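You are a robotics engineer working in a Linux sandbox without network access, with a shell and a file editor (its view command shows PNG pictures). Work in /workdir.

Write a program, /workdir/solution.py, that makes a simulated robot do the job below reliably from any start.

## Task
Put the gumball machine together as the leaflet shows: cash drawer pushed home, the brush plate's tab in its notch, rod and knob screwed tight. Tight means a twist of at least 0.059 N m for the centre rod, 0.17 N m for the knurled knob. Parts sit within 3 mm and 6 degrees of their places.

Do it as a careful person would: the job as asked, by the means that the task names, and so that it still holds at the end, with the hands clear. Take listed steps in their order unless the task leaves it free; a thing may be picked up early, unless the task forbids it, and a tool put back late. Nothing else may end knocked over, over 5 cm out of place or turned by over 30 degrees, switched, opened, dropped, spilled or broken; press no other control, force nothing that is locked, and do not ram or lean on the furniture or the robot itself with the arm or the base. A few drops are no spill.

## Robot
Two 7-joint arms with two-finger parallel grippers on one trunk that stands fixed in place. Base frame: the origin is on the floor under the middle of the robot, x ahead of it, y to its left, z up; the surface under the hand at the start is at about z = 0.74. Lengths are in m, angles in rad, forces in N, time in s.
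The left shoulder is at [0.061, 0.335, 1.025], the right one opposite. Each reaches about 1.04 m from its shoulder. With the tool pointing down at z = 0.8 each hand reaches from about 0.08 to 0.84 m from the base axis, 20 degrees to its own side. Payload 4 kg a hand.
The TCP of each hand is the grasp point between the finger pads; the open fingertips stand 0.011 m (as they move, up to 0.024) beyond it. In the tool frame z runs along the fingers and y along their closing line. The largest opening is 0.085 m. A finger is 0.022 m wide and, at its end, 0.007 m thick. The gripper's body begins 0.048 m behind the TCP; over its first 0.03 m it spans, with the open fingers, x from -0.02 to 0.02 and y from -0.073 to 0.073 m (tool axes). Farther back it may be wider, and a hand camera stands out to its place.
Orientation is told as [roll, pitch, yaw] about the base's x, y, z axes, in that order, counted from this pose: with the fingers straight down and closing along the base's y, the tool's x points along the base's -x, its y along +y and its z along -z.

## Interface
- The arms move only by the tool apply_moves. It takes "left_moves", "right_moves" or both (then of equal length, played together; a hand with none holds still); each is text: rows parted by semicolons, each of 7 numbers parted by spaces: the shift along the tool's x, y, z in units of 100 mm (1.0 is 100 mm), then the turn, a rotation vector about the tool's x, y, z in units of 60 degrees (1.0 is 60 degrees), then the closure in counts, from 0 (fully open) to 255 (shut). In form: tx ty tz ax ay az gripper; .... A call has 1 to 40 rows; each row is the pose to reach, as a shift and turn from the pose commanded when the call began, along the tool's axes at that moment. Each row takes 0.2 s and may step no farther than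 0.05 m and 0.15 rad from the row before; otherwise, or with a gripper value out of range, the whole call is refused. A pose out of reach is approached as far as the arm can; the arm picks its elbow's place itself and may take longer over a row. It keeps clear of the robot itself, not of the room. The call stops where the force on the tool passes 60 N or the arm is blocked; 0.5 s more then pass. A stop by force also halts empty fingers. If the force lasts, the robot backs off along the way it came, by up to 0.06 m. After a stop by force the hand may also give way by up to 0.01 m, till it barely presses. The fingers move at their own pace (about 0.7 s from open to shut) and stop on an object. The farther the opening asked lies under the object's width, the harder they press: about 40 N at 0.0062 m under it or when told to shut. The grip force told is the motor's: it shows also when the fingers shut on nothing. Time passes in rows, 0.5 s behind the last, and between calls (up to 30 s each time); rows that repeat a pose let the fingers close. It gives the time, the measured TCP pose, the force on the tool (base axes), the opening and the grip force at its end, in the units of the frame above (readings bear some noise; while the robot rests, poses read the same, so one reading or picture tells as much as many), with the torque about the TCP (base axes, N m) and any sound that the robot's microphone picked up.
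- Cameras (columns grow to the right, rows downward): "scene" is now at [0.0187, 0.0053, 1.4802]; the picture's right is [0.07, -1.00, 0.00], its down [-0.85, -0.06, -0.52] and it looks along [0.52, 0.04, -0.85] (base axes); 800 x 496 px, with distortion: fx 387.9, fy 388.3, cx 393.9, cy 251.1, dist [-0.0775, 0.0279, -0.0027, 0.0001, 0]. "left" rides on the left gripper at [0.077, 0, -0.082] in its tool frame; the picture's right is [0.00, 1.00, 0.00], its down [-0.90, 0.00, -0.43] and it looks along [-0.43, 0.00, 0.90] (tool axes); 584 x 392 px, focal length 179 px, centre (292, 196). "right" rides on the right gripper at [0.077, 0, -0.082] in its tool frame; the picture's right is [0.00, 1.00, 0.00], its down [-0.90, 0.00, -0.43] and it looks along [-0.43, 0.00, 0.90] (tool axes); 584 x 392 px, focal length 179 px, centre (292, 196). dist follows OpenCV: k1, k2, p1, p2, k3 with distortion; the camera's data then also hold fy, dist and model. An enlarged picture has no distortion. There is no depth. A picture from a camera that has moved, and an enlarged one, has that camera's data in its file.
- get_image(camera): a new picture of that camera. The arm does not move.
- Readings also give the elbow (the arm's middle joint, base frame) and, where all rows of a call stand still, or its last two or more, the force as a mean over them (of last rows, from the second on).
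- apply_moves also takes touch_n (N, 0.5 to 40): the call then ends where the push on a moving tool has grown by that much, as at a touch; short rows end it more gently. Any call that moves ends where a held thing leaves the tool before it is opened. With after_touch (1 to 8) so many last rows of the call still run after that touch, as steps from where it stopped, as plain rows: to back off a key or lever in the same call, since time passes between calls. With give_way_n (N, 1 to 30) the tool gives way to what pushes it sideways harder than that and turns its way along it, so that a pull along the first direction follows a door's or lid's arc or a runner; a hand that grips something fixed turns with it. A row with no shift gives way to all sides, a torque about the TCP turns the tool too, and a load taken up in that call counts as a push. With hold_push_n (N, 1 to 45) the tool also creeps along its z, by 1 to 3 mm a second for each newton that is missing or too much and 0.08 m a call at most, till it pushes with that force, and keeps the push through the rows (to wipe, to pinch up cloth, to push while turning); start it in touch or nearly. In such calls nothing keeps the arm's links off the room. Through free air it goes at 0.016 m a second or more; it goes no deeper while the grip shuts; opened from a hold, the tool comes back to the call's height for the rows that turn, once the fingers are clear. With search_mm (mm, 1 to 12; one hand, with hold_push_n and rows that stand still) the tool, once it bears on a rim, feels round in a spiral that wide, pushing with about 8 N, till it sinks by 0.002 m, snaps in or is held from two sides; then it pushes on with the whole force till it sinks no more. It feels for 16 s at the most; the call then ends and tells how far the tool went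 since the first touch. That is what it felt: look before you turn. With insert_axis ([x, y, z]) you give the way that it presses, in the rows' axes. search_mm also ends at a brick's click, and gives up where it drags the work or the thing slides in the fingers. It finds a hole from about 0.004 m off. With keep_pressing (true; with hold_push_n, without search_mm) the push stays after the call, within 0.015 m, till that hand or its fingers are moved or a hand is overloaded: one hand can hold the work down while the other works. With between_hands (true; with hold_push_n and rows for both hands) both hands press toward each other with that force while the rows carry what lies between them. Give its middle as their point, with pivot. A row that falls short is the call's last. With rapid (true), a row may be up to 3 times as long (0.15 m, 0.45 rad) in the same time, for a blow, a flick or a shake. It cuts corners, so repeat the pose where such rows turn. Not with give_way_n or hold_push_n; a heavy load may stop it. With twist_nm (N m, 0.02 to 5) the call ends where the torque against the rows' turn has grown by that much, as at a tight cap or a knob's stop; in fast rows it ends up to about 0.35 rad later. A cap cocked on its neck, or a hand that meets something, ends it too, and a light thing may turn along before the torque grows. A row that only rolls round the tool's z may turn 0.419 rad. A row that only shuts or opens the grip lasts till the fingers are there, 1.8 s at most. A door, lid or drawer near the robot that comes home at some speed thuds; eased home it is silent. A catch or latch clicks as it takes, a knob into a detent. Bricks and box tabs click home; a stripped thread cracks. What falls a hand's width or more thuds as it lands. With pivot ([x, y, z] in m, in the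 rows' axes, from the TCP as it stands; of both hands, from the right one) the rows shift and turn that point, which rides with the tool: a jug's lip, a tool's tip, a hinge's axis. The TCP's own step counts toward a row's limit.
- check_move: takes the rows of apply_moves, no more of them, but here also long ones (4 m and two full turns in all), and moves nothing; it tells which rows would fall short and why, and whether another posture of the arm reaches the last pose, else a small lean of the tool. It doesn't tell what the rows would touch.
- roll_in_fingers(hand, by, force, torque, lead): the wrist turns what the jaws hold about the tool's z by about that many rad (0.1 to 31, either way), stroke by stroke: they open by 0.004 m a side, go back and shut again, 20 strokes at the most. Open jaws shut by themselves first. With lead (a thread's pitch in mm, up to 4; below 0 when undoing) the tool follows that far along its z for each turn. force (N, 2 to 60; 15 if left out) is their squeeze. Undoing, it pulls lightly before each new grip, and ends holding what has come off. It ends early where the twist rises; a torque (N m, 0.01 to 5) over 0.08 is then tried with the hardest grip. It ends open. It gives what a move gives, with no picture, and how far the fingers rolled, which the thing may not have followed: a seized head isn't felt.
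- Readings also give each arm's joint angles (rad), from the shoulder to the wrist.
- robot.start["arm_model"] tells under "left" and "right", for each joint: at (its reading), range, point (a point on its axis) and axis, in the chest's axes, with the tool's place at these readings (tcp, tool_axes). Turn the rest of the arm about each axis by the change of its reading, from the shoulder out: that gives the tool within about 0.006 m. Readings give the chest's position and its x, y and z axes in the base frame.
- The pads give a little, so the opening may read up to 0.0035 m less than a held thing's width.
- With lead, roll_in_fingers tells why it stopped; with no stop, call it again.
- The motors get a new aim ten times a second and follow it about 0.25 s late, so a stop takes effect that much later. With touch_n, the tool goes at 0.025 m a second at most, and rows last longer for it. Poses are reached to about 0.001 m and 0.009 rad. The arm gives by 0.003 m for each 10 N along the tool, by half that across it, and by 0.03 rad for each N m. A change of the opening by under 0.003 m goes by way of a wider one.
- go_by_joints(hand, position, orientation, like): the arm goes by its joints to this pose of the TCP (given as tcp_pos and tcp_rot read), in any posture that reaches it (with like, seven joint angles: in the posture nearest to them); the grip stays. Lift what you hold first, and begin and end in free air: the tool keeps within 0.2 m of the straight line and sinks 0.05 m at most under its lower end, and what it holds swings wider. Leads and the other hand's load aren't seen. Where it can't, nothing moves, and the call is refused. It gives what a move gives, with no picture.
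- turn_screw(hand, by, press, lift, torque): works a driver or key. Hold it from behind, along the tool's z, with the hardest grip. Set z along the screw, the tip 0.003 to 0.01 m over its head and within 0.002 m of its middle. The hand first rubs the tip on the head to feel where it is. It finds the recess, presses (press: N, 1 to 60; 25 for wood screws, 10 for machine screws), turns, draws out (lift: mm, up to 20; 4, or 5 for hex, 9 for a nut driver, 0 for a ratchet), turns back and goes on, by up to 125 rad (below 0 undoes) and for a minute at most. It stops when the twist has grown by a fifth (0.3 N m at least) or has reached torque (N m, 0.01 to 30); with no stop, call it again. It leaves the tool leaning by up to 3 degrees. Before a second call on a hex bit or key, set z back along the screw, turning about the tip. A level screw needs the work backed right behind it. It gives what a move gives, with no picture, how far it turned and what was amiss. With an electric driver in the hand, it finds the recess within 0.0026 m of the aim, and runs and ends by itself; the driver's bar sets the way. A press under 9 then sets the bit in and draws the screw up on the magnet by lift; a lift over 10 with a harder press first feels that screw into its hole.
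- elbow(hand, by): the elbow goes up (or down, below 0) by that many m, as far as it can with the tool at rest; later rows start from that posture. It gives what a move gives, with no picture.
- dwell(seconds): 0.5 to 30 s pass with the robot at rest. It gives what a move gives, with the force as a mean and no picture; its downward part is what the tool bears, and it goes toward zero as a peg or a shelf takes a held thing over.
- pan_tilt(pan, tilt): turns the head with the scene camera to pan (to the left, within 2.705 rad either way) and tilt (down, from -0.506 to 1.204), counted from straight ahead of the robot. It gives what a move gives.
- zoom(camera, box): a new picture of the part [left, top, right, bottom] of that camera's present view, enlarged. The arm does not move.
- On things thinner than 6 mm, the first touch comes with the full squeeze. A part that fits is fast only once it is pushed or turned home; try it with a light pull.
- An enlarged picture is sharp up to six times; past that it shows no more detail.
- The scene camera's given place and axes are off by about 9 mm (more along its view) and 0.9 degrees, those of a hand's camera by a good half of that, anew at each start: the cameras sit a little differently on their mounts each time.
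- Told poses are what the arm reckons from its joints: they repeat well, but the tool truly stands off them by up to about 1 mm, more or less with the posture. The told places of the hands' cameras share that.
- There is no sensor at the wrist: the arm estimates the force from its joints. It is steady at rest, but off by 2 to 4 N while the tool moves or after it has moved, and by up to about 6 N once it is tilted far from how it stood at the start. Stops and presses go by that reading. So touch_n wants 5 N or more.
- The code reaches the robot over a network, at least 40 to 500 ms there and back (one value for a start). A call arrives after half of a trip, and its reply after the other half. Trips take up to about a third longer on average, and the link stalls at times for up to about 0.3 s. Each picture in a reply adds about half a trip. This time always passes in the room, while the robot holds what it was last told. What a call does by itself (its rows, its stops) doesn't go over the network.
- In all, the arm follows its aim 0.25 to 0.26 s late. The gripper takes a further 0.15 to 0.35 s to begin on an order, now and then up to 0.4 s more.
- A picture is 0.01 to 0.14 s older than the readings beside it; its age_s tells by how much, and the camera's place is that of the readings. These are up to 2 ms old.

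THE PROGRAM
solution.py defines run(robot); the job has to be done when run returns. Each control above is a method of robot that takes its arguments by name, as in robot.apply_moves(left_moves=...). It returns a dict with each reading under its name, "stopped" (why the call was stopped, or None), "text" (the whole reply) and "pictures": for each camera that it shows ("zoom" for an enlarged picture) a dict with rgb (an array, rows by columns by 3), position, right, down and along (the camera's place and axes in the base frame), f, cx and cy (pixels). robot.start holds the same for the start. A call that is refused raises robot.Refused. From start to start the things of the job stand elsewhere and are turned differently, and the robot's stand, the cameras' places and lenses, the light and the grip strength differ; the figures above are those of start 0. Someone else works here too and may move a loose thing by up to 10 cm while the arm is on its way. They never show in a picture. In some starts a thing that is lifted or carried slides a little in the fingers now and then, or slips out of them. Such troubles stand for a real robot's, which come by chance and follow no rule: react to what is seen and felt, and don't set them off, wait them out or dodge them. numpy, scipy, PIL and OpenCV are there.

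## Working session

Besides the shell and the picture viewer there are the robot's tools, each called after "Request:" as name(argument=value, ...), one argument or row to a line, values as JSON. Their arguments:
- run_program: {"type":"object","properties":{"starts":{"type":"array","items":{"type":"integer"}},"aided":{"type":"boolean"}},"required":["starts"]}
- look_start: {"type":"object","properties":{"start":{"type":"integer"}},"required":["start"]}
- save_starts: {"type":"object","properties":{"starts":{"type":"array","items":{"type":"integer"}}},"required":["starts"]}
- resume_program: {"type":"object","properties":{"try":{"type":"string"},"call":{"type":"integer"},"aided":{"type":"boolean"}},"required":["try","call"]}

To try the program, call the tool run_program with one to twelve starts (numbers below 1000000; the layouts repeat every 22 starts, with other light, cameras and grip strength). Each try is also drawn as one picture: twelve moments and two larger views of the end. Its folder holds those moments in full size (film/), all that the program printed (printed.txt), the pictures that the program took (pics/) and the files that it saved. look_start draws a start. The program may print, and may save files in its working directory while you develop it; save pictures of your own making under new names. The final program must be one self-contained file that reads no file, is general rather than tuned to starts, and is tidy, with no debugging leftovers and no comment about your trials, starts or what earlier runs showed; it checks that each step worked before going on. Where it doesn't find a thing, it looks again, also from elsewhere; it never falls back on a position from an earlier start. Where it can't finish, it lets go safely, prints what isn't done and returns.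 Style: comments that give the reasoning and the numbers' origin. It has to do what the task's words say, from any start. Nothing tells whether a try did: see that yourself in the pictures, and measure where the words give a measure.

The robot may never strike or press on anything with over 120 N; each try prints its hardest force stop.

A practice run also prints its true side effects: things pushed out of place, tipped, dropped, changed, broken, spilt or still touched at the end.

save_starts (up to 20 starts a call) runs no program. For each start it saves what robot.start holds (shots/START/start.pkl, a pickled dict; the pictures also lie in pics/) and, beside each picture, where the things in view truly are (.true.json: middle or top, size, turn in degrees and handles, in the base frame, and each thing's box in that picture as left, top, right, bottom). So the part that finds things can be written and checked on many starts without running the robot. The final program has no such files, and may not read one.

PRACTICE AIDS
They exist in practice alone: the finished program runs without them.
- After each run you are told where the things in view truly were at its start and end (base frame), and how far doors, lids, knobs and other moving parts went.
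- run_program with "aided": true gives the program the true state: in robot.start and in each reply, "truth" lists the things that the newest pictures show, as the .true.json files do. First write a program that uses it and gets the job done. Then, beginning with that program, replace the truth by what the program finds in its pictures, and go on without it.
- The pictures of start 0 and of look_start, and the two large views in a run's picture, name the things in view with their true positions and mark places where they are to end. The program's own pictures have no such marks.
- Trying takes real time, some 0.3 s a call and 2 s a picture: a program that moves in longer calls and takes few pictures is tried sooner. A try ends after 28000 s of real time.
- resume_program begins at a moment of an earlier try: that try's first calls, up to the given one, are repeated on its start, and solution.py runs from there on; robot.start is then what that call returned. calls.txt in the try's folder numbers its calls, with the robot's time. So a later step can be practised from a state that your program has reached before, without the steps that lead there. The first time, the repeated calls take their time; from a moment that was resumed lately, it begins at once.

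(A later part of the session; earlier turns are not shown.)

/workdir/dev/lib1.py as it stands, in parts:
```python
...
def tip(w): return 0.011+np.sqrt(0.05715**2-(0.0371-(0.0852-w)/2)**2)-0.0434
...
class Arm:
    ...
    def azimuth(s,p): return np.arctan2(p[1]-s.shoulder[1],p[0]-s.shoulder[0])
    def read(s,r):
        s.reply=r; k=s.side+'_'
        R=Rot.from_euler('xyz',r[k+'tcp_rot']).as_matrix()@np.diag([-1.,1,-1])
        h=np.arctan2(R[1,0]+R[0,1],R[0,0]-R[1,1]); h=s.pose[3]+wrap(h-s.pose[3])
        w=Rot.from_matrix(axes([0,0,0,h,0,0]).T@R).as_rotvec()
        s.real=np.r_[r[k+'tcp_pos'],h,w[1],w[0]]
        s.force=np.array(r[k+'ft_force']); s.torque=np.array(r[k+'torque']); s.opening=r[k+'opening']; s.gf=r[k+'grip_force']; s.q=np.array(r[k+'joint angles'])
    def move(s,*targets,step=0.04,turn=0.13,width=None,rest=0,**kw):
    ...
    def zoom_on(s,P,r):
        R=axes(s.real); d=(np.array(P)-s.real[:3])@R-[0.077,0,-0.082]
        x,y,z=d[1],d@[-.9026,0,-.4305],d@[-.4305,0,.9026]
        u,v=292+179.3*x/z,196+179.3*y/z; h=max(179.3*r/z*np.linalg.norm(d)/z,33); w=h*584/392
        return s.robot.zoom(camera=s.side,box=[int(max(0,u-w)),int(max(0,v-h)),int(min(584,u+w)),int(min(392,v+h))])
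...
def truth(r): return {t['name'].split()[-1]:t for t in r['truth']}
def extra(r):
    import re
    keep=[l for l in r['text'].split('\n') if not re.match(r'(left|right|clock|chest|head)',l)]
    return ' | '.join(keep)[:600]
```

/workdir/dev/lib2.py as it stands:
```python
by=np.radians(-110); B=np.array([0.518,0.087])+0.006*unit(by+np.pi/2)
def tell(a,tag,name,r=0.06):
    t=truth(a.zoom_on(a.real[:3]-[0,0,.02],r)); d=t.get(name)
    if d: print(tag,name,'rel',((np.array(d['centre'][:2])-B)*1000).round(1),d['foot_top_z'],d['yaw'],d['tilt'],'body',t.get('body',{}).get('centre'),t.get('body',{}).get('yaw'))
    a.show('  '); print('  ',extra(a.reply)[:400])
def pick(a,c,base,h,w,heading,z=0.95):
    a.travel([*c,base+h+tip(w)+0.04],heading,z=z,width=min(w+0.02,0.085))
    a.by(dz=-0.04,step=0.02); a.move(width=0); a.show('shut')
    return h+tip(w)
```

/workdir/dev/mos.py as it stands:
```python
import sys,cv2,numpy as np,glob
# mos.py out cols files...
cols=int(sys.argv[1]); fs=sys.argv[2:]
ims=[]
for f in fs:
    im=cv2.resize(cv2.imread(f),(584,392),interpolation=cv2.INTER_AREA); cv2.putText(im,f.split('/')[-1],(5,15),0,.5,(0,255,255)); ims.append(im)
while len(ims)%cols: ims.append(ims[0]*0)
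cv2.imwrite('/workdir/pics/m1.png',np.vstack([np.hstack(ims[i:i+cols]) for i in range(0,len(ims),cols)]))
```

Request:
resume_program(
  try="011_start9",
  call=66,
  aided=true,
)

```text
start 9: the program ran to its end; ended at 319 s after 8 calls; force stops 0; side effects: none; picture: runs/012_start9/film.png
truly, at the start (base frame, m): gumball machine body middle [0.518, 0.087, 0.797], turned -110.0 degrees; cash drawer middle [0.565, -0.241, 0.752], turned 133.0 degrees; dispensing wheel middle [0.531, 0.247, 0.753], turned 89.0 degrees; brush plate middle [0.464, 0.35, 0.747], turned 92.0 degrees; machine globe middle [0.692, 0.161, 0.796], turned 96.0 degrees; top ring middle [0.711, -0.026, 0.746], turned 88.0 degrees; machine lid middle [0.704, -0.266, 0.753], turned 155.0 degrees; centre rod middle [0.59, -0.058, 0.819], turned -120.0 degrees; knurled knob middle [0.753, -0.134, 0.749], turned -145.0 degrees; peg block middle [0.59, -0.058, 0.753], turned -120.0 degrees
truly, at the end (base frame, m): gumball machine body middle [0.518, 0.087, 0.797], turned -110.0 degrees; cash drawer middle [0.515, 0.062, 0.764], turned -110.0 degrees; dispensing wheel middle [0.523, 0.085, 0.831], turned 71.0 degrees; brush plate middle [0.52, 0.085, 0.839], turned -108.0 degrees; machine globe middle [0.692, 0.161, 0.796], turned 96.0 degrees; top ring middle [0.711, -0.026, 0.746], turned 88.0 degrees; machine lid middle [0.704, -0.266, 0.753], turned 155.0 degrees; centre rod middle [0.523, 0.085, 0.912], turned -107.0 degrees; knurled knob middle [0.753, -0.134, 0.749], turned -145.0 degrees; peg block middle [0.59, -0.057, 0.753], turned -120.0 degrees; toffee carton middle [0.88, 0.425, 0.89], turned -93.0 degrees; leaflet middle [0.948, 0.101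, 0.873], turned -89.0 degrees; toffee carton middle [0.88, 0.425, 0.79], turned -89.0 degrees
dict_keys(['stopped', 'text', 'clock', 'left_tcp_pos', 'left_tcp_rot', 'left_ft_force', 'left_mean force', 'left_torque', 'left_opening', 'left_grip_force', 'left_joint angles', 'left_elbow', 'right_tcp_pos', 'right_tcp_rot', 'right_ft_force', 'right_mean force', 'right_torque', 'right_opening', 'right_grip_force', 'right_joint angles', 'right_elbow', 'chest position', 'chest axes', 'head pan, tilt', 'fingers rolled', 'strokes', 'truth', 'pictures'])
roll rod rel [-0.6  0.1] [0.848, 0.983] -75.0 0 body [0.518, 0.087, 0.797] -110.0
   t=177 [ 0.5229  0.0844  0.9495 -1.8376 -0.012   0.002 ] F [ 1.3 -0.1 -1.3] T [ 0.05  0.03 -0.11] w 18.9 gf 0
   fingers rolled: 12.008 | strokes: 5
roll rod rel [-0.6  0.1] [0.847, 0.981] -43.0 0 body [0.518, 0.087, 0.797] -110.0
   t=235 [ 0.5228  0.0846  0.9479 -1.2736 -0.012   0.009 ] F [ 0.3  0.  -0.4] T [-0.01 -0.05 -0.08] w 18.9 gf 0
   fingers rolled: 12.008 | strokes: 5
roll rod rel [-0.6  0.1] [0.845, 0.979] -10.0 0 body [0.518, 0.087, 0.797] -110.0
   t=293 [ 0.5228  0.0845  0.9469 -0.7016 -0.      0.016 ] F [ 1.4  0.6 -1.4] T [-0.09  0.17 -0.14] w 18.9 gf 0
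   fingers rolled: 12.008 | strokes: 5
roll rod rel [-0.6  0.1] [0.844, 0.979] -107.0 0 body [0.518, 0.087, 0.797] -110.0
   t=318 [ 0.5228  0.0841  0.9465  0.7016  0.016  -0.003 ] F [ 0.   0.9 -0.4] T [-0.04 -0.16 -0.14] w 18.9 gf 0
   fingers rolled: 1.588 | strokes: 4 | stopped: the twist at the wrist rose to the torque asked for
```

```bash
cd /workdir/dev; tail -1 ../runs/012_start9/calls.txt; cat > e10.py <<'E'
def run(robot):
    L=Arm(robot,'left'); R=Arm(robot,'right')
    R.move(width=0.04); R.move([*R.pose[:2],1.04]); R.move([0.55,-0.36,1.12,0,0,0],[0.62,-0.36,1.14,0,0.6,0])
    c=[0.692,0.161]
    L.move([0.55,0.3,1.1,L.azimuth(c),0,0])
    L.move([0.66,0.18,1.02],[*c,0.92],width=0.075); tell(L,'above','globe',0.09)
    g=0.102+tip(0.052)
    L.move([*c,0.74+g],step=0.02); L.move(width=0); tell(L,'grip','globe',0.09)
    L.move([*c,0.93],[0.64,0.2,1.02],[0.6,0.2,0.99+g],[*B,0.99+g,L.azimuth(B)],step=0.03); tell(L,'over','globe',0.09)
    L.move([*B,0.89+g],step=0.015); tell(L,'mid','globe',0.09)
    L.move([*B,0.825+g],step=0.004,touch_n=6); tell(L,'down','globe',0.09)
    L.move(width=0.07); L.by(dz=0.07); tell(L,'off','globe')
    L.move([0.55,0.36,1.12,0,0,0],[0.62,0.36,1.14,0,0.6,0])
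    c=[0.711,-0.026]
    R.move([0.55,-0.3,1.1,R.azimuth(c),0,0]); R.move([0.66,-0.12,0.98],[*c,0.88],width=0.08)
    tell(R,'above','ring')
    g=0.002+tip(0.06)
    R.move([*c,0.74+g],step=0.02); R.move(width=0); tell(R,'grip','ring')
    R.move([*c,0.85],[0.62,-0.04,0.99+g],[*B,0.99+g,R.azimuth(B)],step=0.03); tell(R,'over','ring')
    R.move([*B,0.92+g],step=0.004,touch_n=6); tell(R,'down','ring')
E
cat lib1.py lib2.py e10.py > ../solution.py
```

```text
74 318.3 s zoom
```

Request:
resume_program(
  try="012_start9",
  call=74,
  aided=true,
)

```text
start 9: the program ran to its end; ended at 373 s after 29 calls; force stops 0; side effects: gm ring is still touched; picture: runs/013_start9/film.png
truly, at the start (base frame, m): gumball machine body middle [0.518, 0.087, 0.797], turned -110.0 degrees; cash drawer middle [0.565, -0.241, 0.752], turned 133.0 degrees; dispensing wheel middle [0.531, 0.247, 0.753], turned 89.0 degrees; brush plate middle [0.464, 0.35, 0.747], turned 92.0 degrees; machine globe middle [0.692, 0.161, 0.796], turned 96.0 degrees; top ring middle [0.711, -0.026, 0.746], turned 88.0 degrees; machine lid middle [0.704, -0.266, 0.753], turned 155.0 degrees; centre rod middle [0.59, -0.058, 0.819], turned -120.0 degrees; knurled knob middle [0.753, -0.134, 0.749], turned -145.0 degrees; peg block middle [0.59, -0.058, 0.753], turned -120.0 degrees
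truly, at the end (base frame, m): gumball machine body middle [0.518, 0.087, 0.797], turned -110.0 degrees; cash drawer middle [0.515, 0.062, 0.764], turned -110.0 degrees; dispensing wheel middle [0.523, 0.085, 0.831], turned 71.0 degrees; brush plate middle [0.52, 0.085, 0.839], turned -108.0 degrees; machine globe middle [0.525, 0.085, 0.892], turned 83.0 degrees; top ring middle [0.523, 0.085, 0.954], turned 104.0 degrees; machine lid middle [0.704, -0.266, 0.753], turned 155.0 degrees; centre rod middle [0.523, 0.085, 0.912], turned -107.0 degrees; knurled knob middle [0.753, -0.134, 0.749], turned -145.0 degrees; peg block middle [0.59, -0.057, 0.753], turned -120.0 degrees; toffee carton middle [0.88, 0.425, 0.89], turned -93.0 degrees; toffee carton middle [0.88, 0.425, 0.79], turned -89.0 degrees; leaflet middle [0.948, 0.101, 0.873], turned -89.0 degrees
0 body [0.518, 0.087, 0.797] -110.0
   t=336 [ 0.6923  0.1607  0.8634 -0.2686  0.     -0.002 ] F [-1.2 -0.2  1.7] T [-0.02 -0.24  0.12] w 51.2 gf 39
   
over globe rel [-0.6 -0.9] [0.99, 1.103] 83.0 0 body [0.518, 0.087, 0.797] -110.0
   t=340 [ 0.523   0.0851  1.1132 -0.4926  0.      0.002 ] F [-0.3  1.1  0.1] T [-0.17  0.02  0.05] w 51.2 gf 39
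   
mid globe rel [-0.6 -0.9] [0.889, 1.002] 83.0 0 body [0.518, 0.087, 0.797] -110.0
   t=343 [ 0.5236  0.0855  1.0126 -0.4926  0.      0.    ] F [-0.3 -0.4 -1.2] T [ 0.06 -0.11  0.05] w 51.2 gf 38
   
  STOP stopped in row 16 (left hand): the force on the tool changed by as much as was asked; the commanded pose now lies on the row's line, as far along as the tool got [ 0.4618 -0.0479 12.1533  2.5198  0.      0.    ]
down globe rel [-0.6  0.1] [0.835, 0.951] 83.0 1 body [0.518, 0.087, 0.797] -110.0
   t=347 [ 0.5241  0.0849  0.9601 -0.4926  0.      0.    ] F [ 0.8  0.4 -2.2] T [0.04 0.12 0.17] w 51.2 gf 39
   stopped in row 16 (left hand): the force on the tool changed by as much as was asked; the commanded pose now lies on the row's line, as far along as the tool got
off globe rel [1.4 0.1] [0.833, 0.951] 83.0 2 body [0.518, 0.087, 0.797] -110.0
   t=350 [ 0.5237  0.0855  1.0305 -0.4926  0.      0.    ] F [-1.5  0.5 -1.2] T [-0.08 -0.24  0.14] w 69.6 gf 0
   
above ring rel [ 187.4 -110.9] [0.74, 0.753] 88.0 0 body [0.518, 0.087, 0.797] -110.0
   t=360 [ 0.7101 -0.0247  0.8813  0.4506  0.007  -0.002 ] F [0.3 1.2 0.5] T [-0.17 -0.03 -0.2 ] w 80.0 gf 0
   
grip ring rel [ 186.4 -108.9] [0.74, 0.753] 88.0 0 body [0.518, 0.087, 0.797] -110.0
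   t=364 [ 0.7102 -0.0244  0.7611  0.4506  0.003  -0.001 ] F [ 1.1  0.4 -0.1] T [-0.03  0.12 -0.11] w 59.2 gf 39
   
over ring rel [-0.6  0.1] [0.99, 1.003] 104.0 0 body [0.518, 0.087, 0.797] -110.0
   t=369 [0.5227 0.0851 1.0113 0.7416 0.005  0.    ] F [ 0.9 -0.2 -0.7] T [ 0.05 -0.03  0.  ] w 59.2 gf 39
   
  STOP stopped in row 14 (right hand): the force on the tool changed by as much as was asked; the commanded pose now lies on the row's line, as far along as the tool got [-0.6382 -0.2479 27.6679  4.2455  7.     -0.    ]
down ring rel [-0.6  0.1] [0.947, 0.961] 104.0 0 body [0.518, 0.087, 0.797] -110.0
   t=373 [ 0.523   0.0847  0.9689  0.7406  0.007  -0.    ] F [ 0.2 -0.6  0.2] T [ 0.16 -0.02  0.01] w 59.2 gf 39
   stopped in row 14 (right hand): the force on the tool changed by as much as was asked; the commanded pose now lies on the row's line, as far along as the tool got
```

```bash
cd /workdir/dev; tail -1 ../runs/013_start9/calls.txt; cat > e10.py <<'E'
def run(robot):
    R=Arm(robot,'right')
    R.move(width=0.075); R.by(dz=0.07); tell(R,'off','ring')
    c=[0.704,-0.266]
    R.move([0.66,-0.2,1.0,R.azimuth(c)],[*c,0.86],width=0.05); tell(R,'above','lid')
    g=0.017+tip(0.022)
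    R.move([*c,0.74+g],step=0.02); R.move(width=0); tell(R,'grip','lid')
    R.move([*c,0.85],[0.62,-0.2,0.99+g],[*B,0.99+g,R.azimuth(B)],step=0.03); tell(R,'over','lid')
    R.move([*B,0.93+g],step=0.004,touch_n=6); tell(R,'down','lid')
    R.move(width=0.04); R.by(dz=0.05); tell(R,'off','lid')
    c=[0.753,-0.134]
    R.move([0.62,-0.1,1.04],[0.66,-0.14,0.97,R.azimuth(c)],[*c,0.82],width=0.05); tell(R,'above','knob')
    g=0.003+tip(0.024)
    R.move([*c,0.74+g],step=0.02); R.move(width=0); tell(R,'grip','knob')
    R.move([*c,0.82],[0.62,-0.1,0.99+g],[*B,0.99+g,R.azimuth(B)],step=0.03); tell(R,'over','knob')
    R.move([*B,0.96+g],step=0.002,touch_n=6); tell(R,'down','knob')
    for k in range(4):
        r=robot.roll_in_fingers(hand='right',by=25,force=15,torque=0.25,lead=1.0); R.read(r); R.pose=R.real.copy()
        tell(R,'roll','knob'); print(r['stopped'])
        if r['stopped'] or 'stopped' in r['text']: break
    R.by(dz=0.05); tell(R,'end','knob')
E
cat lib1.py lib2.py e10.py > ../solution.py
```

```text
103 373.1 s zoom
```

Request:
resume_program(
  try="013_start9",
  call=103,
  aided=true,
)

```text
start 9: the program ran to its end; ended at 575 s after 32 calls; force stops 0; side effects: none; picture: runs/014_start9/film.png
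truly, at the start (base frame, m): gumball machine body middle [0.518, 0.087, 0.797], turned -110.0 degrees; cash drawer middle [0.565, -0.241, 0.752], turned 133.0 degrees; dispensing wheel middle [0.531, 0.247, 0.753], turned 89.0 degrees; brush plate middle [0.464, 0.35, 0.747], turned 92.0 degrees; machine globe middle [0.692, 0.161, 0.796], turned 96.0 degrees; top ring middle [0.711, -0.026, 0.746], turned 88.0 degrees; machine lid middle [0.704, -0.266, 0.753], turned 155.0 degrees; centre rod middle [0.59, -0.058, 0.819], turned -120.0 degrees; knurled knob middle [0.753, -0.134, 0.749], turned -145.0 degrees; peg block middle [0.59, -0.058, 0.753], turned -120.0 degrees
truly, at the end (base frame, m): gumball machine body middle [0.518, 0.087, 0.797], turned -111.0 degrees; cash drawer middle [0.515, 0.062, 0.764], turned -110.0 degrees; dispensing wheel middle [0.523, 0.085, 0.831], turned 71.0 degrees; brush plate middle [0.52, 0.086, 0.841], turned -109.0 degrees; machine globe middle [0.524, 0.085, 0.892], turned 82.0 degrees; top ring middle [0.525, 0.085, 0.946], turned 101.0 degrees; machine lid middle [0.524, 0.086, 0.959], turned -172.0 degrees; centre rod middle [0.524, 0.085, 0.912], turned -107.0 degrees; knurled knob middle [0.524, 0.085, 0.981], turned -8.0 degrees; peg block middle [0.59, -0.057, 0.753], turned -120.0 degrees; toffee carton middle [0.88, 0.425, 0.89], turned -93.0 degrees; toffee carton middle [0.88, 0.425, 0.79], turned -89.0 degrees
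 changed by as much as was asked; the commanded pose now lies on the row's line, as far along as the tool got
off lid rel [0.4 0.1] [0.946, 0.974] -168.0 2 body [0.518, 0.087, 0.797] -110.0
   t=397 [0.523  0.0851 1.0381 0.7346 0.004  0.004 ] F [0.7 0.9 0.1] T [-0.15  0.   -0.08] w 40.3 gf 0
   
above knob rel [ 229.4 -218.9] [0.74, 0.758] -145.0 0 body [0.518, 0.087, 0.797] -110.0
   t=401 [ 0.7537 -0.1331  0.8206  0.2916  0.004   0.002 ] F [ 1.6  0.1 -1.1] T [ 0.03  0.13 -0.07] w 50.4 gf 0
   
grip knob rel [ 229.4 -217.9] [0.74, 0.759] -146.0 1 body [0.518, 0.087, 0.797] -110.0
   t=405 [ 0.7533 -0.1335  0.7687  0.2916  0.005  -0.    ] F [ 0.2 -0.5  0.4] T [ 0.13 -0.04 -0.17] w 24.3 gf 39
   
over knob rel [-1.6  0.1] [0.988, 1.007] -120.0 1 body [0.518, 0.087, 0.797] -110.0
   t=410 [ 0.5235  0.085   1.0175  0.7416 -0.001  -0.005 ] F [ 1.5  0.2 -0.1] T [-0.01  0.11 -0.11] w 24.3 gf 38
   
  STOP stopped in row 10 (right hand): the force on the tool changed by as much as was asked; the commanded pose now lies on the row's line, as far along as the tool got [ 0.2618  0.1521 17.8208  5.2455 -4.     -7.    ]
down knob rel [-0.6  0.1] [0.977, 0.995] -120.0 0 body [0.518, 0.087, 0.797] -110.0
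   t=413 [ 0.5239  0.0851  1.0052  0.7416  0.     -0.003 ] F [0.8 1.4 1. ] T [-0.18 -0.18 -0.08] w 24.3 gf 39
   stopped in row 10 (right hand): the force on the tool changed by as much as was asked; the commanded pose now lies on the row's line, as far along as the tool got
roll knob rel [-0.6  0.1] [0.974, 0.993] 69.0 0 body [0.518, 0.087, 0.797] -110.0
   t=476 [ 0.5231  0.0849  1.0042 -2.2255  0.01    0.016 ] F [ 0.   0.4 -0.2] T [-0.01 -0.11 -0.12] w 37.1 gf 0
   fingers rolled: 15.533 | strokes: 6
None
roll knob rel [0.4 0.1] [0.972, 0.991] 36.0 0 body [0.518, 0.087, 0.797] -111.0
   t=547 [ 0.5234  0.0842  1.0029 -2.2286  0.011  -0.002 ] F [ 0.4  0.  -0.2] T [ 0.03  0.   -0.07] w 37.1 gf 0
   fingers rolled: 12.566 | strokes: 6
None
roll knob rel [0.4 0.1] [0.972, 0.991] -8.0 1 body [0.518, 0.087, 0.797] -111.0
   t=572 [ 0.5236  0.0842  1.0029 -5.1086 -0.017   0.004 ] F [ 1.1  0.7 -1.2] T [-0.18  0.07 -0.08] w 37.1 gf 0
   fingers rolled: 0.646 | strokes: 2 | stopped: the twist at the wrist rose to the torque asked for
the twist at the wrist rose to the torque asked for
end knob rel [0.4 0.1] [0.972, 0.991] -8.0 1 body [0.518, 0.087, 0.797] -111.0
   t=574 [ 0.5238  0.0839  1.053  -5.1106 -0.015   0.004 ] F [ 0.  -0.7 -1.3] T [ 0.16  0.   -0.15] w 0.0 gf 28
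```

```bash
cd /workdir/runs/014_start9; cut -c1-160 printed.txt | head -16; python3 /workdir/dev/mos.py 3 $(ls ../013_start9/pics/*zoom*.png | tail -9 | sed -n '1p;3p;4p;6p;8p;9p') $(ls pics/*zoom*.png | tail -14 | sed -n '1p;4p;5p;6p;9p;14p')
```

```text
off ring rel [-0.6  0.1] [0.937, 0.964] 104.0 11 body [0.518, 0.087, 0.797] -110.0
   t=376 [0.5229 0.0856 1.0387 0.7396 0.002  0.005 ] F [ 0.8  1.5 -2.1] T [-0.22 -0.02 -0.1 ] w 75.2 gf 0
   
above lid rel [ 180.4 -350.9] [0.74, 0.766] 155.0 0 body [0.518, 0.087, 0.797] -110.0
   t=380 [ 0.7041 -0.266   0.8603  0.1156 -0.002   0.    ] F [-0.5 -0.2 -0.9] T [ 0.08 -0.2  -0.05] w 50.4 gf 0
   
grip lid rel [ 180.4 -350.9] [0.74, 0.766] 155.0 0 body [0.518, 0.087, 0.797] -110.0
   t=384 [ 0.7038 -0.2659  0.7822  0.1086 -0.     -0.004 ] F [-0.1  0.1  0.6] T [-0.01  0.   -0.14] w 21.1 gf 39
   
over lid rel [0.4 1.1] [0.988, 1.015] -169.0 0 body [0.518, 0.087, 0.797] -110.0
   t=390 [0.5237 0.085  1.0311 0.7346 0.002  0.    ] F [ 0.6  0.8 -0.4] T [-0.11  0.06 -0.17] w 21.1 gf 39
   
  STOP stopped in row 13 (right hand): the force on the tool changed by as much as was asked; the commanded pose now lies on the row's line, as far along as the
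down lid rel [0.4 0.1] [0.946, 0.974] -168.0 1 body [0.518, 0.087, 0.797] -110.0
   t=394 [0.524  0.0847 0.989  0.7346 0.004  0.004 ] F [1.  1.9 1.1] T [-0.25  0.07 -0.1 ] w 21.1 gf 38
   stopped in row 13 (right hand): the force on the tool changed by as much as was asked; the commanded pose now lies on the row's line, as far along as the too
```

View /workdir/pics/m1.png

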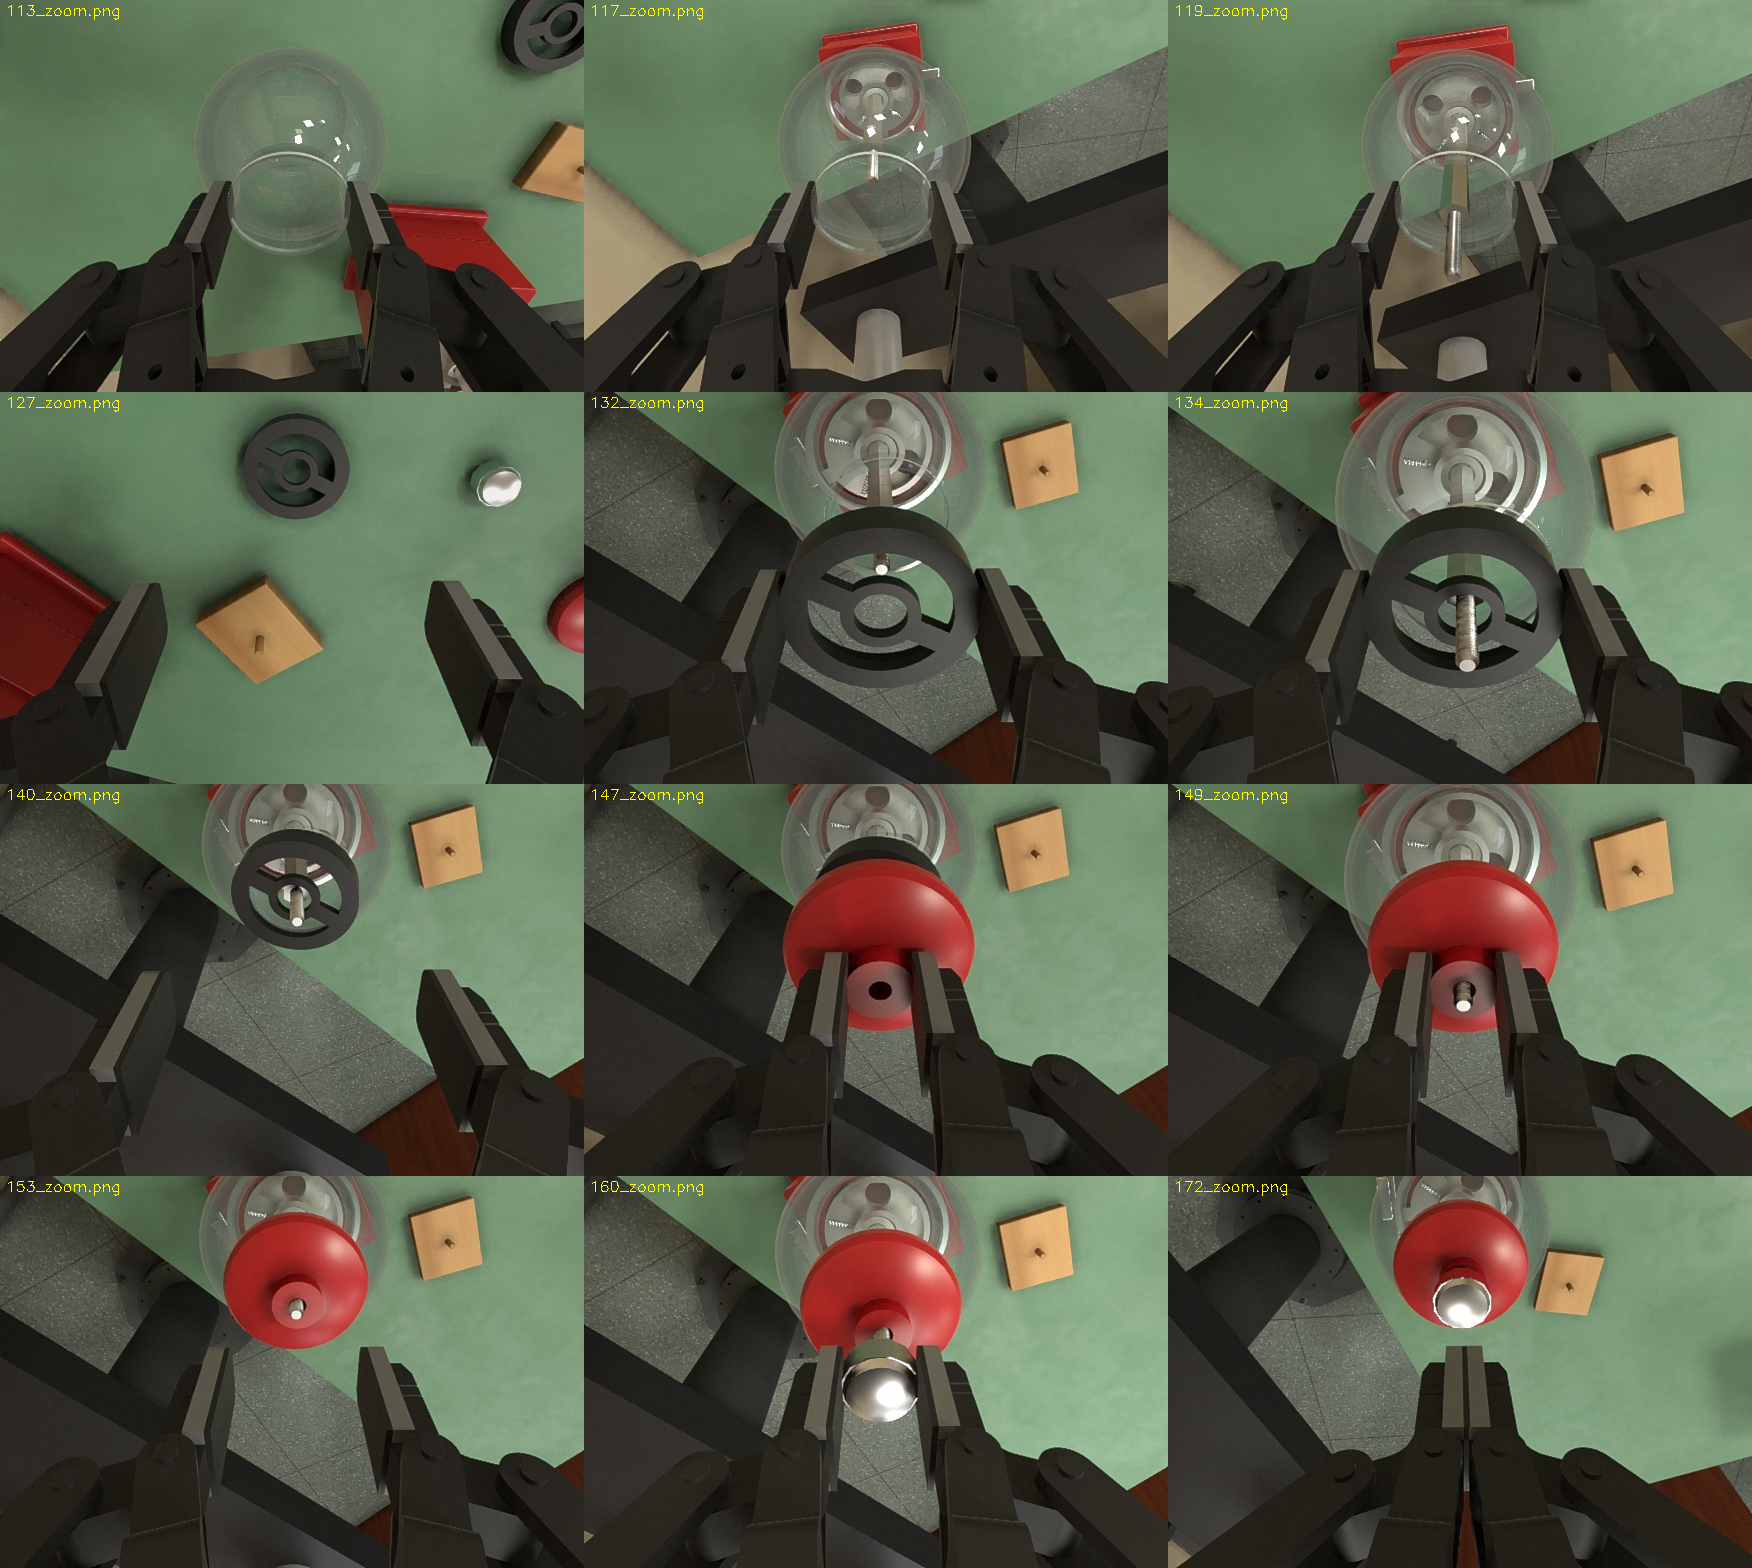

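```bash
cd /workdir/dev; tail -5 ../runs/014_start9/calls.txt; cat > e11.py <<'E'
def run(robot):
    R=Arm(robot,'right')
    name='rod' if R.real[2]<0.97 else 'knob'
    for tq in ((0.1,0.1,0.14,0.18,0.24,0.32,0.45) if name=='rod' else (0.25,0.25,0.32,0.4,0.5,0.65)):
        r=robot.roll_in_fingers(hand='right',by=3,force=15,torque=tq,lead=1.0); R.read(r); R.pose=R.real.copy()
        t=truth(R.zoom_on(R.real[:3]-[0,0,.08],.1))
        print(tq,t[name]['yaw'],t[name]['foot_top_z'],t['body']['yaw'],extra(r))
E
cat lib1.py lib2.py e11.py > ../solution.py
```

```text
131 546.9 s zoom
132 572.5 s roll_in_fingers
133 572.8 s zoom
134 574.2 s apply_moves
135 574.5 s zoom
```

Request:
resume_program(
  try="012_start9",
  call=74,
  aided=true,
)

```text
start 9: the program ran to its end; ended at 427 s after 14 calls; force stops 0; side effects: none; picture: runs/015_start9/film.png
truly, at the start (base frame, m): gumball machine body middle [0.518, 0.087, 0.797], turned -110.0 degrees; cash drawer middle [0.565, -0.241, 0.752], turned 133.0 degrees; dispensing wheel middle [0.531, 0.247, 0.753], turned 89.0 degrees; brush plate middle [0.464, 0.35, 0.747], turned 92.0 degrees; machine globe middle [0.692, 0.161, 0.796], turned 96.0 degrees; top ring middle [0.711, -0.026, 0.746], turned 88.0 degrees; machine lid middle [0.704, -0.266, 0.753], turned 155.0 degrees; centre rod middle [0.59, -0.058, 0.819], turned -120.0 degrees; knurled knob middle [0.753, -0.134, 0.749], turned -145.0 degrees; peg block middle [0.59, -0.058, 0.753], turned -120.0 degrees
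truly, at the end (base frame, m): gumball machine body middle [0.518, 0.087, 0.797], turned -111.0 degrees; cash drawer middle [0.515, 0.062, 0.764], turned -110.0 degrees; dispensing wheel middle [0.523, 0.085, 0.831], turned 71.0 degrees; brush plate middle [0.52, 0.085, 0.839], turned -108.0 degrees; machine globe middle [0.692, 0.161, 0.796], turned 96.0 degrees; top ring middle [0.711, -0.026, 0.746], turned 88.0 degrees; machine lid middle [0.704, -0.266, 0.753], turned 155.0 degrees; centre rod middle [0.523, 0.085, 0.912], turned -108.0 degrees; knurled knob middle [0.753, -0.134, 0.749], turned -145.0 degrees; peg block middle [0.59, -0.057, 0.753], turned -120.0 degrees; toffee carton middle [0.88, 0.425, 0.89], turned -93.0 degrees; leaflet middle [0.948, 0.101, 0.873], turned -89.0 degrees; toffee carton middle [0.88, 0.425, 0.79], turned -89.0 degrees
0.1 -107.0 [0.844, 0.979] -110.0 fingers rolled: 0.017 | strokes: 2 | stopped: the twist at the wrist rose to the torque asked for
0.1 -108.0 [0.844, 0.979] -110.0 fingers rolled: 0.0 | strokes: 2 | stopped: the twist at the wrist rose to the torque asked for
0.14 -107.0 [0.844, 0.979] -110.0 fingers rolled: 0.0 | strokes: 2 | stopped: the twist at the wrist rose to the torque asked for
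0.18 -108.0 [0.844, 0.979] -110.0 fingers rolled: 0.0 | strokes: 2 | stopped: the twist at the wrist rose to the torque asked for
0.24 -108.0 [0.844, 0.979] -110.0 fingers rolled: 0.017 | strokes: 2 | stopped: the twist at the wrist rose to the torque asked for
0.32 -108.0 [0.844, 0.979] -111.0 fingers rolled: 2.985 | strokes: 3
0.45 -108.0 [0.844, 0.979] -111.0 fingers rolled: 3.002 | strokes: 3
```

Request:
resume_program(
  try="014_start9",
  call=133,
  aided=true,
)

```text
start 9: the program ran to its end; ended at 684 s after 12 calls; force stops 0; side effects: none; picture: runs/016_start9/film.png
truly, at the start (base frame, m): gumball machine body middle [0.518, 0.087, 0.797], turned -110.0 degrees; cash drawer middle [0.565, -0.241, 0.752], turned 133.0 degrees; dispensing wheel middle [0.531, 0.247, 0.753], turned 89.0 degrees; brush plate middle [0.464, 0.35, 0.747], turned 92.0 degrees; machine globe middle [0.692, 0.161, 0.796], turned 96.0 degrees; top ring middle [0.711, -0.026, 0.746], turned 88.0 degrees; machine lid middle [0.704, -0.266, 0.753], turned 155.0 degrees; centre rod middle [0.59, -0.058, 0.819], turned -120.0 degrees; knurled knob middle [0.753, -0.134, 0.749], turned -145.0 degrees; peg block middle [0.59, -0.058, 0.753], turned -120.0 degrees
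truly, at the end (base frame, m): gumball machine body middle [0.518, 0.087, 0.797], turned -111.0 degrees; cash drawer middle [0.515, 0.062, 0.764], turned -110.0 degrees; dispensing wheel middle [0.523, 0.085, 0.831], turned 71.0 degrees; brush plate middle [0.521, 0.086, 0.836], turned -112.0 degrees; machine globe middle [0.524, 0.085, 0.89], turned 81.0 degrees; top ring middle [0.524, 0.085, 0.944], turned 98.0 degrees; machine lid middle [0.523, 0.085, 0.958], turned -175.0 degrees; centre rod middle [0.523, 0.085, 0.912], turned -108.0 degrees; knurled knob middle [0.523, 0.085, 0.98], turned -120.0 degrees; peg block middle [0.59, -0.057, 0.753], turned -120.0 degrees; toffee carton middle [0.88, 0.425, 0.89], turned -93.0 degrees; toffee carton middle [0.88, 0.425, 0.79], turned -89.0 degrees
0.25 -20.0 [0.972, 0.991] -111.0 fingers rolled: 0.035 | strokes: 2 | stopped: the twist at the wrist rose to the torque asked for
0.25 -32.0 [0.972, 0.991] -111.0 fingers rolled: 0.035 | strokes: 2 | stopped: the twist at the wrist rose to the torque asked for
0.32 -52.0 [0.972, 0.991] -111.0 fingers rolled: 0.035 | strokes: 2 | stopped: the twist at the wrist rose to the torque asked for
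0.4 132.0 [0.971, 0.99] -111.0 fingers rolled: 3.002 | strokes: 3
0.5 -41.0 [0.971, 0.989] -111.0 fingers rolled: 3.002 | strokes: 3
0.65 -120.0 [0.971, 0.989] -111.0 fingers rolled: 3.002 | strokes: 3
```

```bash
cd /workdir/dev; sed -n '44,53p' ../runs/011_start9/calls.txt | tr '\n' ';'; cat > e12.py <<'E'
def run(robot):
    L=Arm(robot,'left'); R=Arm(robot,'right')
    if R.gf>5:
        R.move(width=0.04); R.by(dz=0.08); robot.dwell(seconds=5); tell(R,'released','rod')
        R.by(dz=-0.08); R.move(width=0); tell(R,'regrip','rod')
        R.by(dz=0.01); tell(R,'pull','rod')
        return
    h=L.pose[3]
    for d in (-0.06,0.06,0):
        L.move([*L.pose[:3],h+d],turn=0.02,hold_push_n=4); tell(L,'wiggle %g'%d,'plate')
    L.move(width=0.045); L.by(dz=0.06); tell(L,'off','plate')
E
cat lib1.py lib2.py e12.py > ../solution.py
```

```text
44 86.3 s apply_moves;45 87.9 s apply_moves;46 93.9 s apply_moves;47 96.2 s apply_moves;48 96.5 s zoom;49 99.3 s apply_moves;50 99.6 s zoom;51 101.2 s apply_moves;52 102.5 s apply_moves;53 102.9 s zoom;
```

Request:
resume_program(
  try="011_start9",
  call=66,
  aided=true,
)

```text
start 9: the program ran to its end; ended at 142 s after 9 calls; force stops 0; side effects: gm rod is still touched; picture: runs/017_start9/film.png
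truly, at the start (base frame, m): gumball machine body middle [0.518, 0.087, 0.797], turned -110.0 degrees; cash drawer middle [0.565, -0.241, 0.752], turned 133.0 degrees; dispensing wheel middle [0.531, 0.247, 0.753], turned 89.0 degrees; brush plate middle [0.464, 0.35, 0.747], turned 92.0 degrees; machine globe middle [0.692, 0.161, 0.796], turned 96.0 degrees; top ring middle [0.711, -0.026, 0.746], turned 88.0 degrees; machine lid middle [0.704, -0.266, 0.753], turned 155.0 degrees; centre rod middle [0.59, -0.058, 0.819], turned -120.0 degrees; knurled knob middle [0.753, -0.134, 0.749], turned -145.0 degrees; peg block middle [0.59, -0.058, 0.753], turned -120.0 degrees
truly, at the end (base frame, m): gumball machine body middle [0.518, 0.087, 0.797], turned -110.0 degrees; cash drawer middle [0.515, 0.062, 0.764], turned -110.0 degrees; dispensing wheel middle [0.523, 0.085, 0.831], turned 71.0 degrees; brush plate middle [0.52, 0.085, 0.839], turned -108.0 degrees; machine globe middle [0.692, 0.161, 0.796], turned 96.0 degrees; top ring middle [0.711, -0.026, 0.746], turned 88.0 degrees; machine lid middle [0.704, -0.266, 0.753], turned 155.0 degrees; centre rod middle [0.523, 0.085, 0.928], turned -108.0 degrees; knurled knob middle [0.753, -0.134, 0.749], turned -145.0 degrees; peg block middle [0.59, -0.057, 0.753], turned -120.0 degrees; toffee carton middle [0.88, 0.425, 0.89], turned -93.0 degrees; leaflet middle [0.948, 0.101, 0.873], turned -89.0 degrees; toffee carton middle [0.88, 0.425, 0.79], turned -89.0 degrees
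released rod rel [-0.6  0.1] [0.85, 0.985] -108.0 0 body [0.518, 0.087, 0.797] -110.0
   t=131 [ 0.522   0.0841  1.0309  0.7426 -0.005   0.002 ] F [ 1.2  0.5 -0.8] T [-0.12  0.13 -0.09] w 40.0 gf 0
   
regrip rod rel [-0.6  0.1] [0.85, 0.985] -108.0 0 body [0.518, 0.087, 0.797] -110.0
   t=140 [ 0.5225  0.0838  0.951   0.7396 -0.007   0.    ] F [1.5 0.5 0.8] T [-0.18  0.05 -0.03] w 11.5 gf 39
   
pull rod rel [-1.6  0.1] [0.861, 0.996] -108.0 0 body [0.518, 0.087, 0.797] -110.0
   t=142 [ 0.5207  0.0846  0.9649  0.7416 -0.      0.002 ] F [ 1.1 -0.4  1.1] T [ 0.09  0.03 -0.13] w 11.5 gf 39
```

Request:
resume_program(
  try="011_start9",
  call=50,
  aided=true,
)

```text
start 9: the program ran to its end; ended at 110 s after 9 calls; force stops 0; side effects: none; picture: runs/018_start9/film.png
truly, at the start (base frame, m): gumball machine body middle [0.518, 0.087, 0.797], turned -110.0 degrees; cash drawer middle [0.565, -0.241, 0.752], turned 133.0 degrees; dispensing wheel middle [0.531, 0.247, 0.753], turned 89.0 degrees; brush plate middle [0.464, 0.35, 0.747], turned 92.0 degrees; machine globe middle [0.692, 0.161, 0.796], turned 96.0 degrees; top ring middle [0.711, -0.026, 0.746], turned 88.0 degrees; machine lid middle [0.704, -0.266, 0.753], turned 155.0 degrees; centre rod middle [0.59, -0.058, 0.819], turned -120.0 degrees; knurled knob middle [0.753, -0.134, 0.749], turned -145.0 degrees; peg block middle [0.59, -0.058, 0.753], turned -120.0 degrees
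truly, at the end (base frame, m): gumball machine body middle [0.518, 0.087, 0.797], turned -110.0 degrees; cash drawer middle [0.516, 0.062, 0.764], turned -110.0 degrees; dispensing wheel middle [0.523, 0.085, 0.831], turned 72.0 degrees; brush plate middle [0.519, 0.086, 0.836], turned -110.0 degrees; machine globe middle [0.692, 0.161, 0.796], turned 96.0 degrees; top ring middle [0.711, -0.026, 0.746], turned 88.0 degrees; machine lid middle [0.704, -0.266, 0.753], turned 155.0 degrees; centre rod middle [0.59, -0.058, 0.819], turned -120.0 degrees; knurled knob middle [0.753, -0.134, 0.749], turned -145.0 degrees; peg block middle [0.59, -0.058, 0.753], turned -120.0 degrees; gumball refill carton middle [0.88, -0.315, 0.89], turned -91.0 degrees; leaflet middle [0.948, 0.101, 0.873], turned -89.0 degrees; gumball refill carton middle [0.88, -0.315, 0.79], turned -87.0 degrees
  STOP None [-0.3     0.3    -3.1    -0.006  -8.     -2.0001]
wiggle -0.06 plate rel [-3.6  0.1] [0.829, 0.846] -113.0 2 body [0.518, 0.087, 0.797] -110.0
   t=101 [ 0.524   0.0846  0.8589 -3.5486 -0.01    0.002 ] F [0.2 1.3 1.9] T [-0.21 -0.21  0.03] w 32.8 gf 39
   
  STOP None [  0.5      2.5     -1.4    -14.986    6.      -6.9999]
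wiggle 0.06 plate rel [-3.6  2.1] [0.829, 0.843] -108.0 0 body [0.518, 0.087, 0.797] -110.0
   t=104 [ 0.5245  0.0871  0.8575 -3.4436 -0.004  -0.005 ] F [2. 4. 3.] T [ 0.17 -0.02 -0.26] w 32.8 gf 39
   
  STOP None [-0.8   -1.3   -0.1   12.009  2.    -0.   ]
wiggle 0 plate rel [-4.6  1.1] [0.829, 0.843] -110.0 0 body [0.518, 0.087, 0.797] -110.0
   t=106 [ 0.5237  0.0858  0.8574 -3.4766 -0.002  -0.005 ] F [1.2 1.8 5.5] T [ 0.12  0.08 -0.06] w 32.8 gf 39
   
off plate rel [-4.6  1.1] [0.829, 0.843] -110.0 0 body [0.518, 0.087, 0.797] -110.0
   t=110 [ 0.5237  0.0844  0.916  -3.4766 -0.002  -0.003 ] F [-0.4  0.2 -0.6] T [-0.1   0.    0.06] w 45.6 gf 0
```

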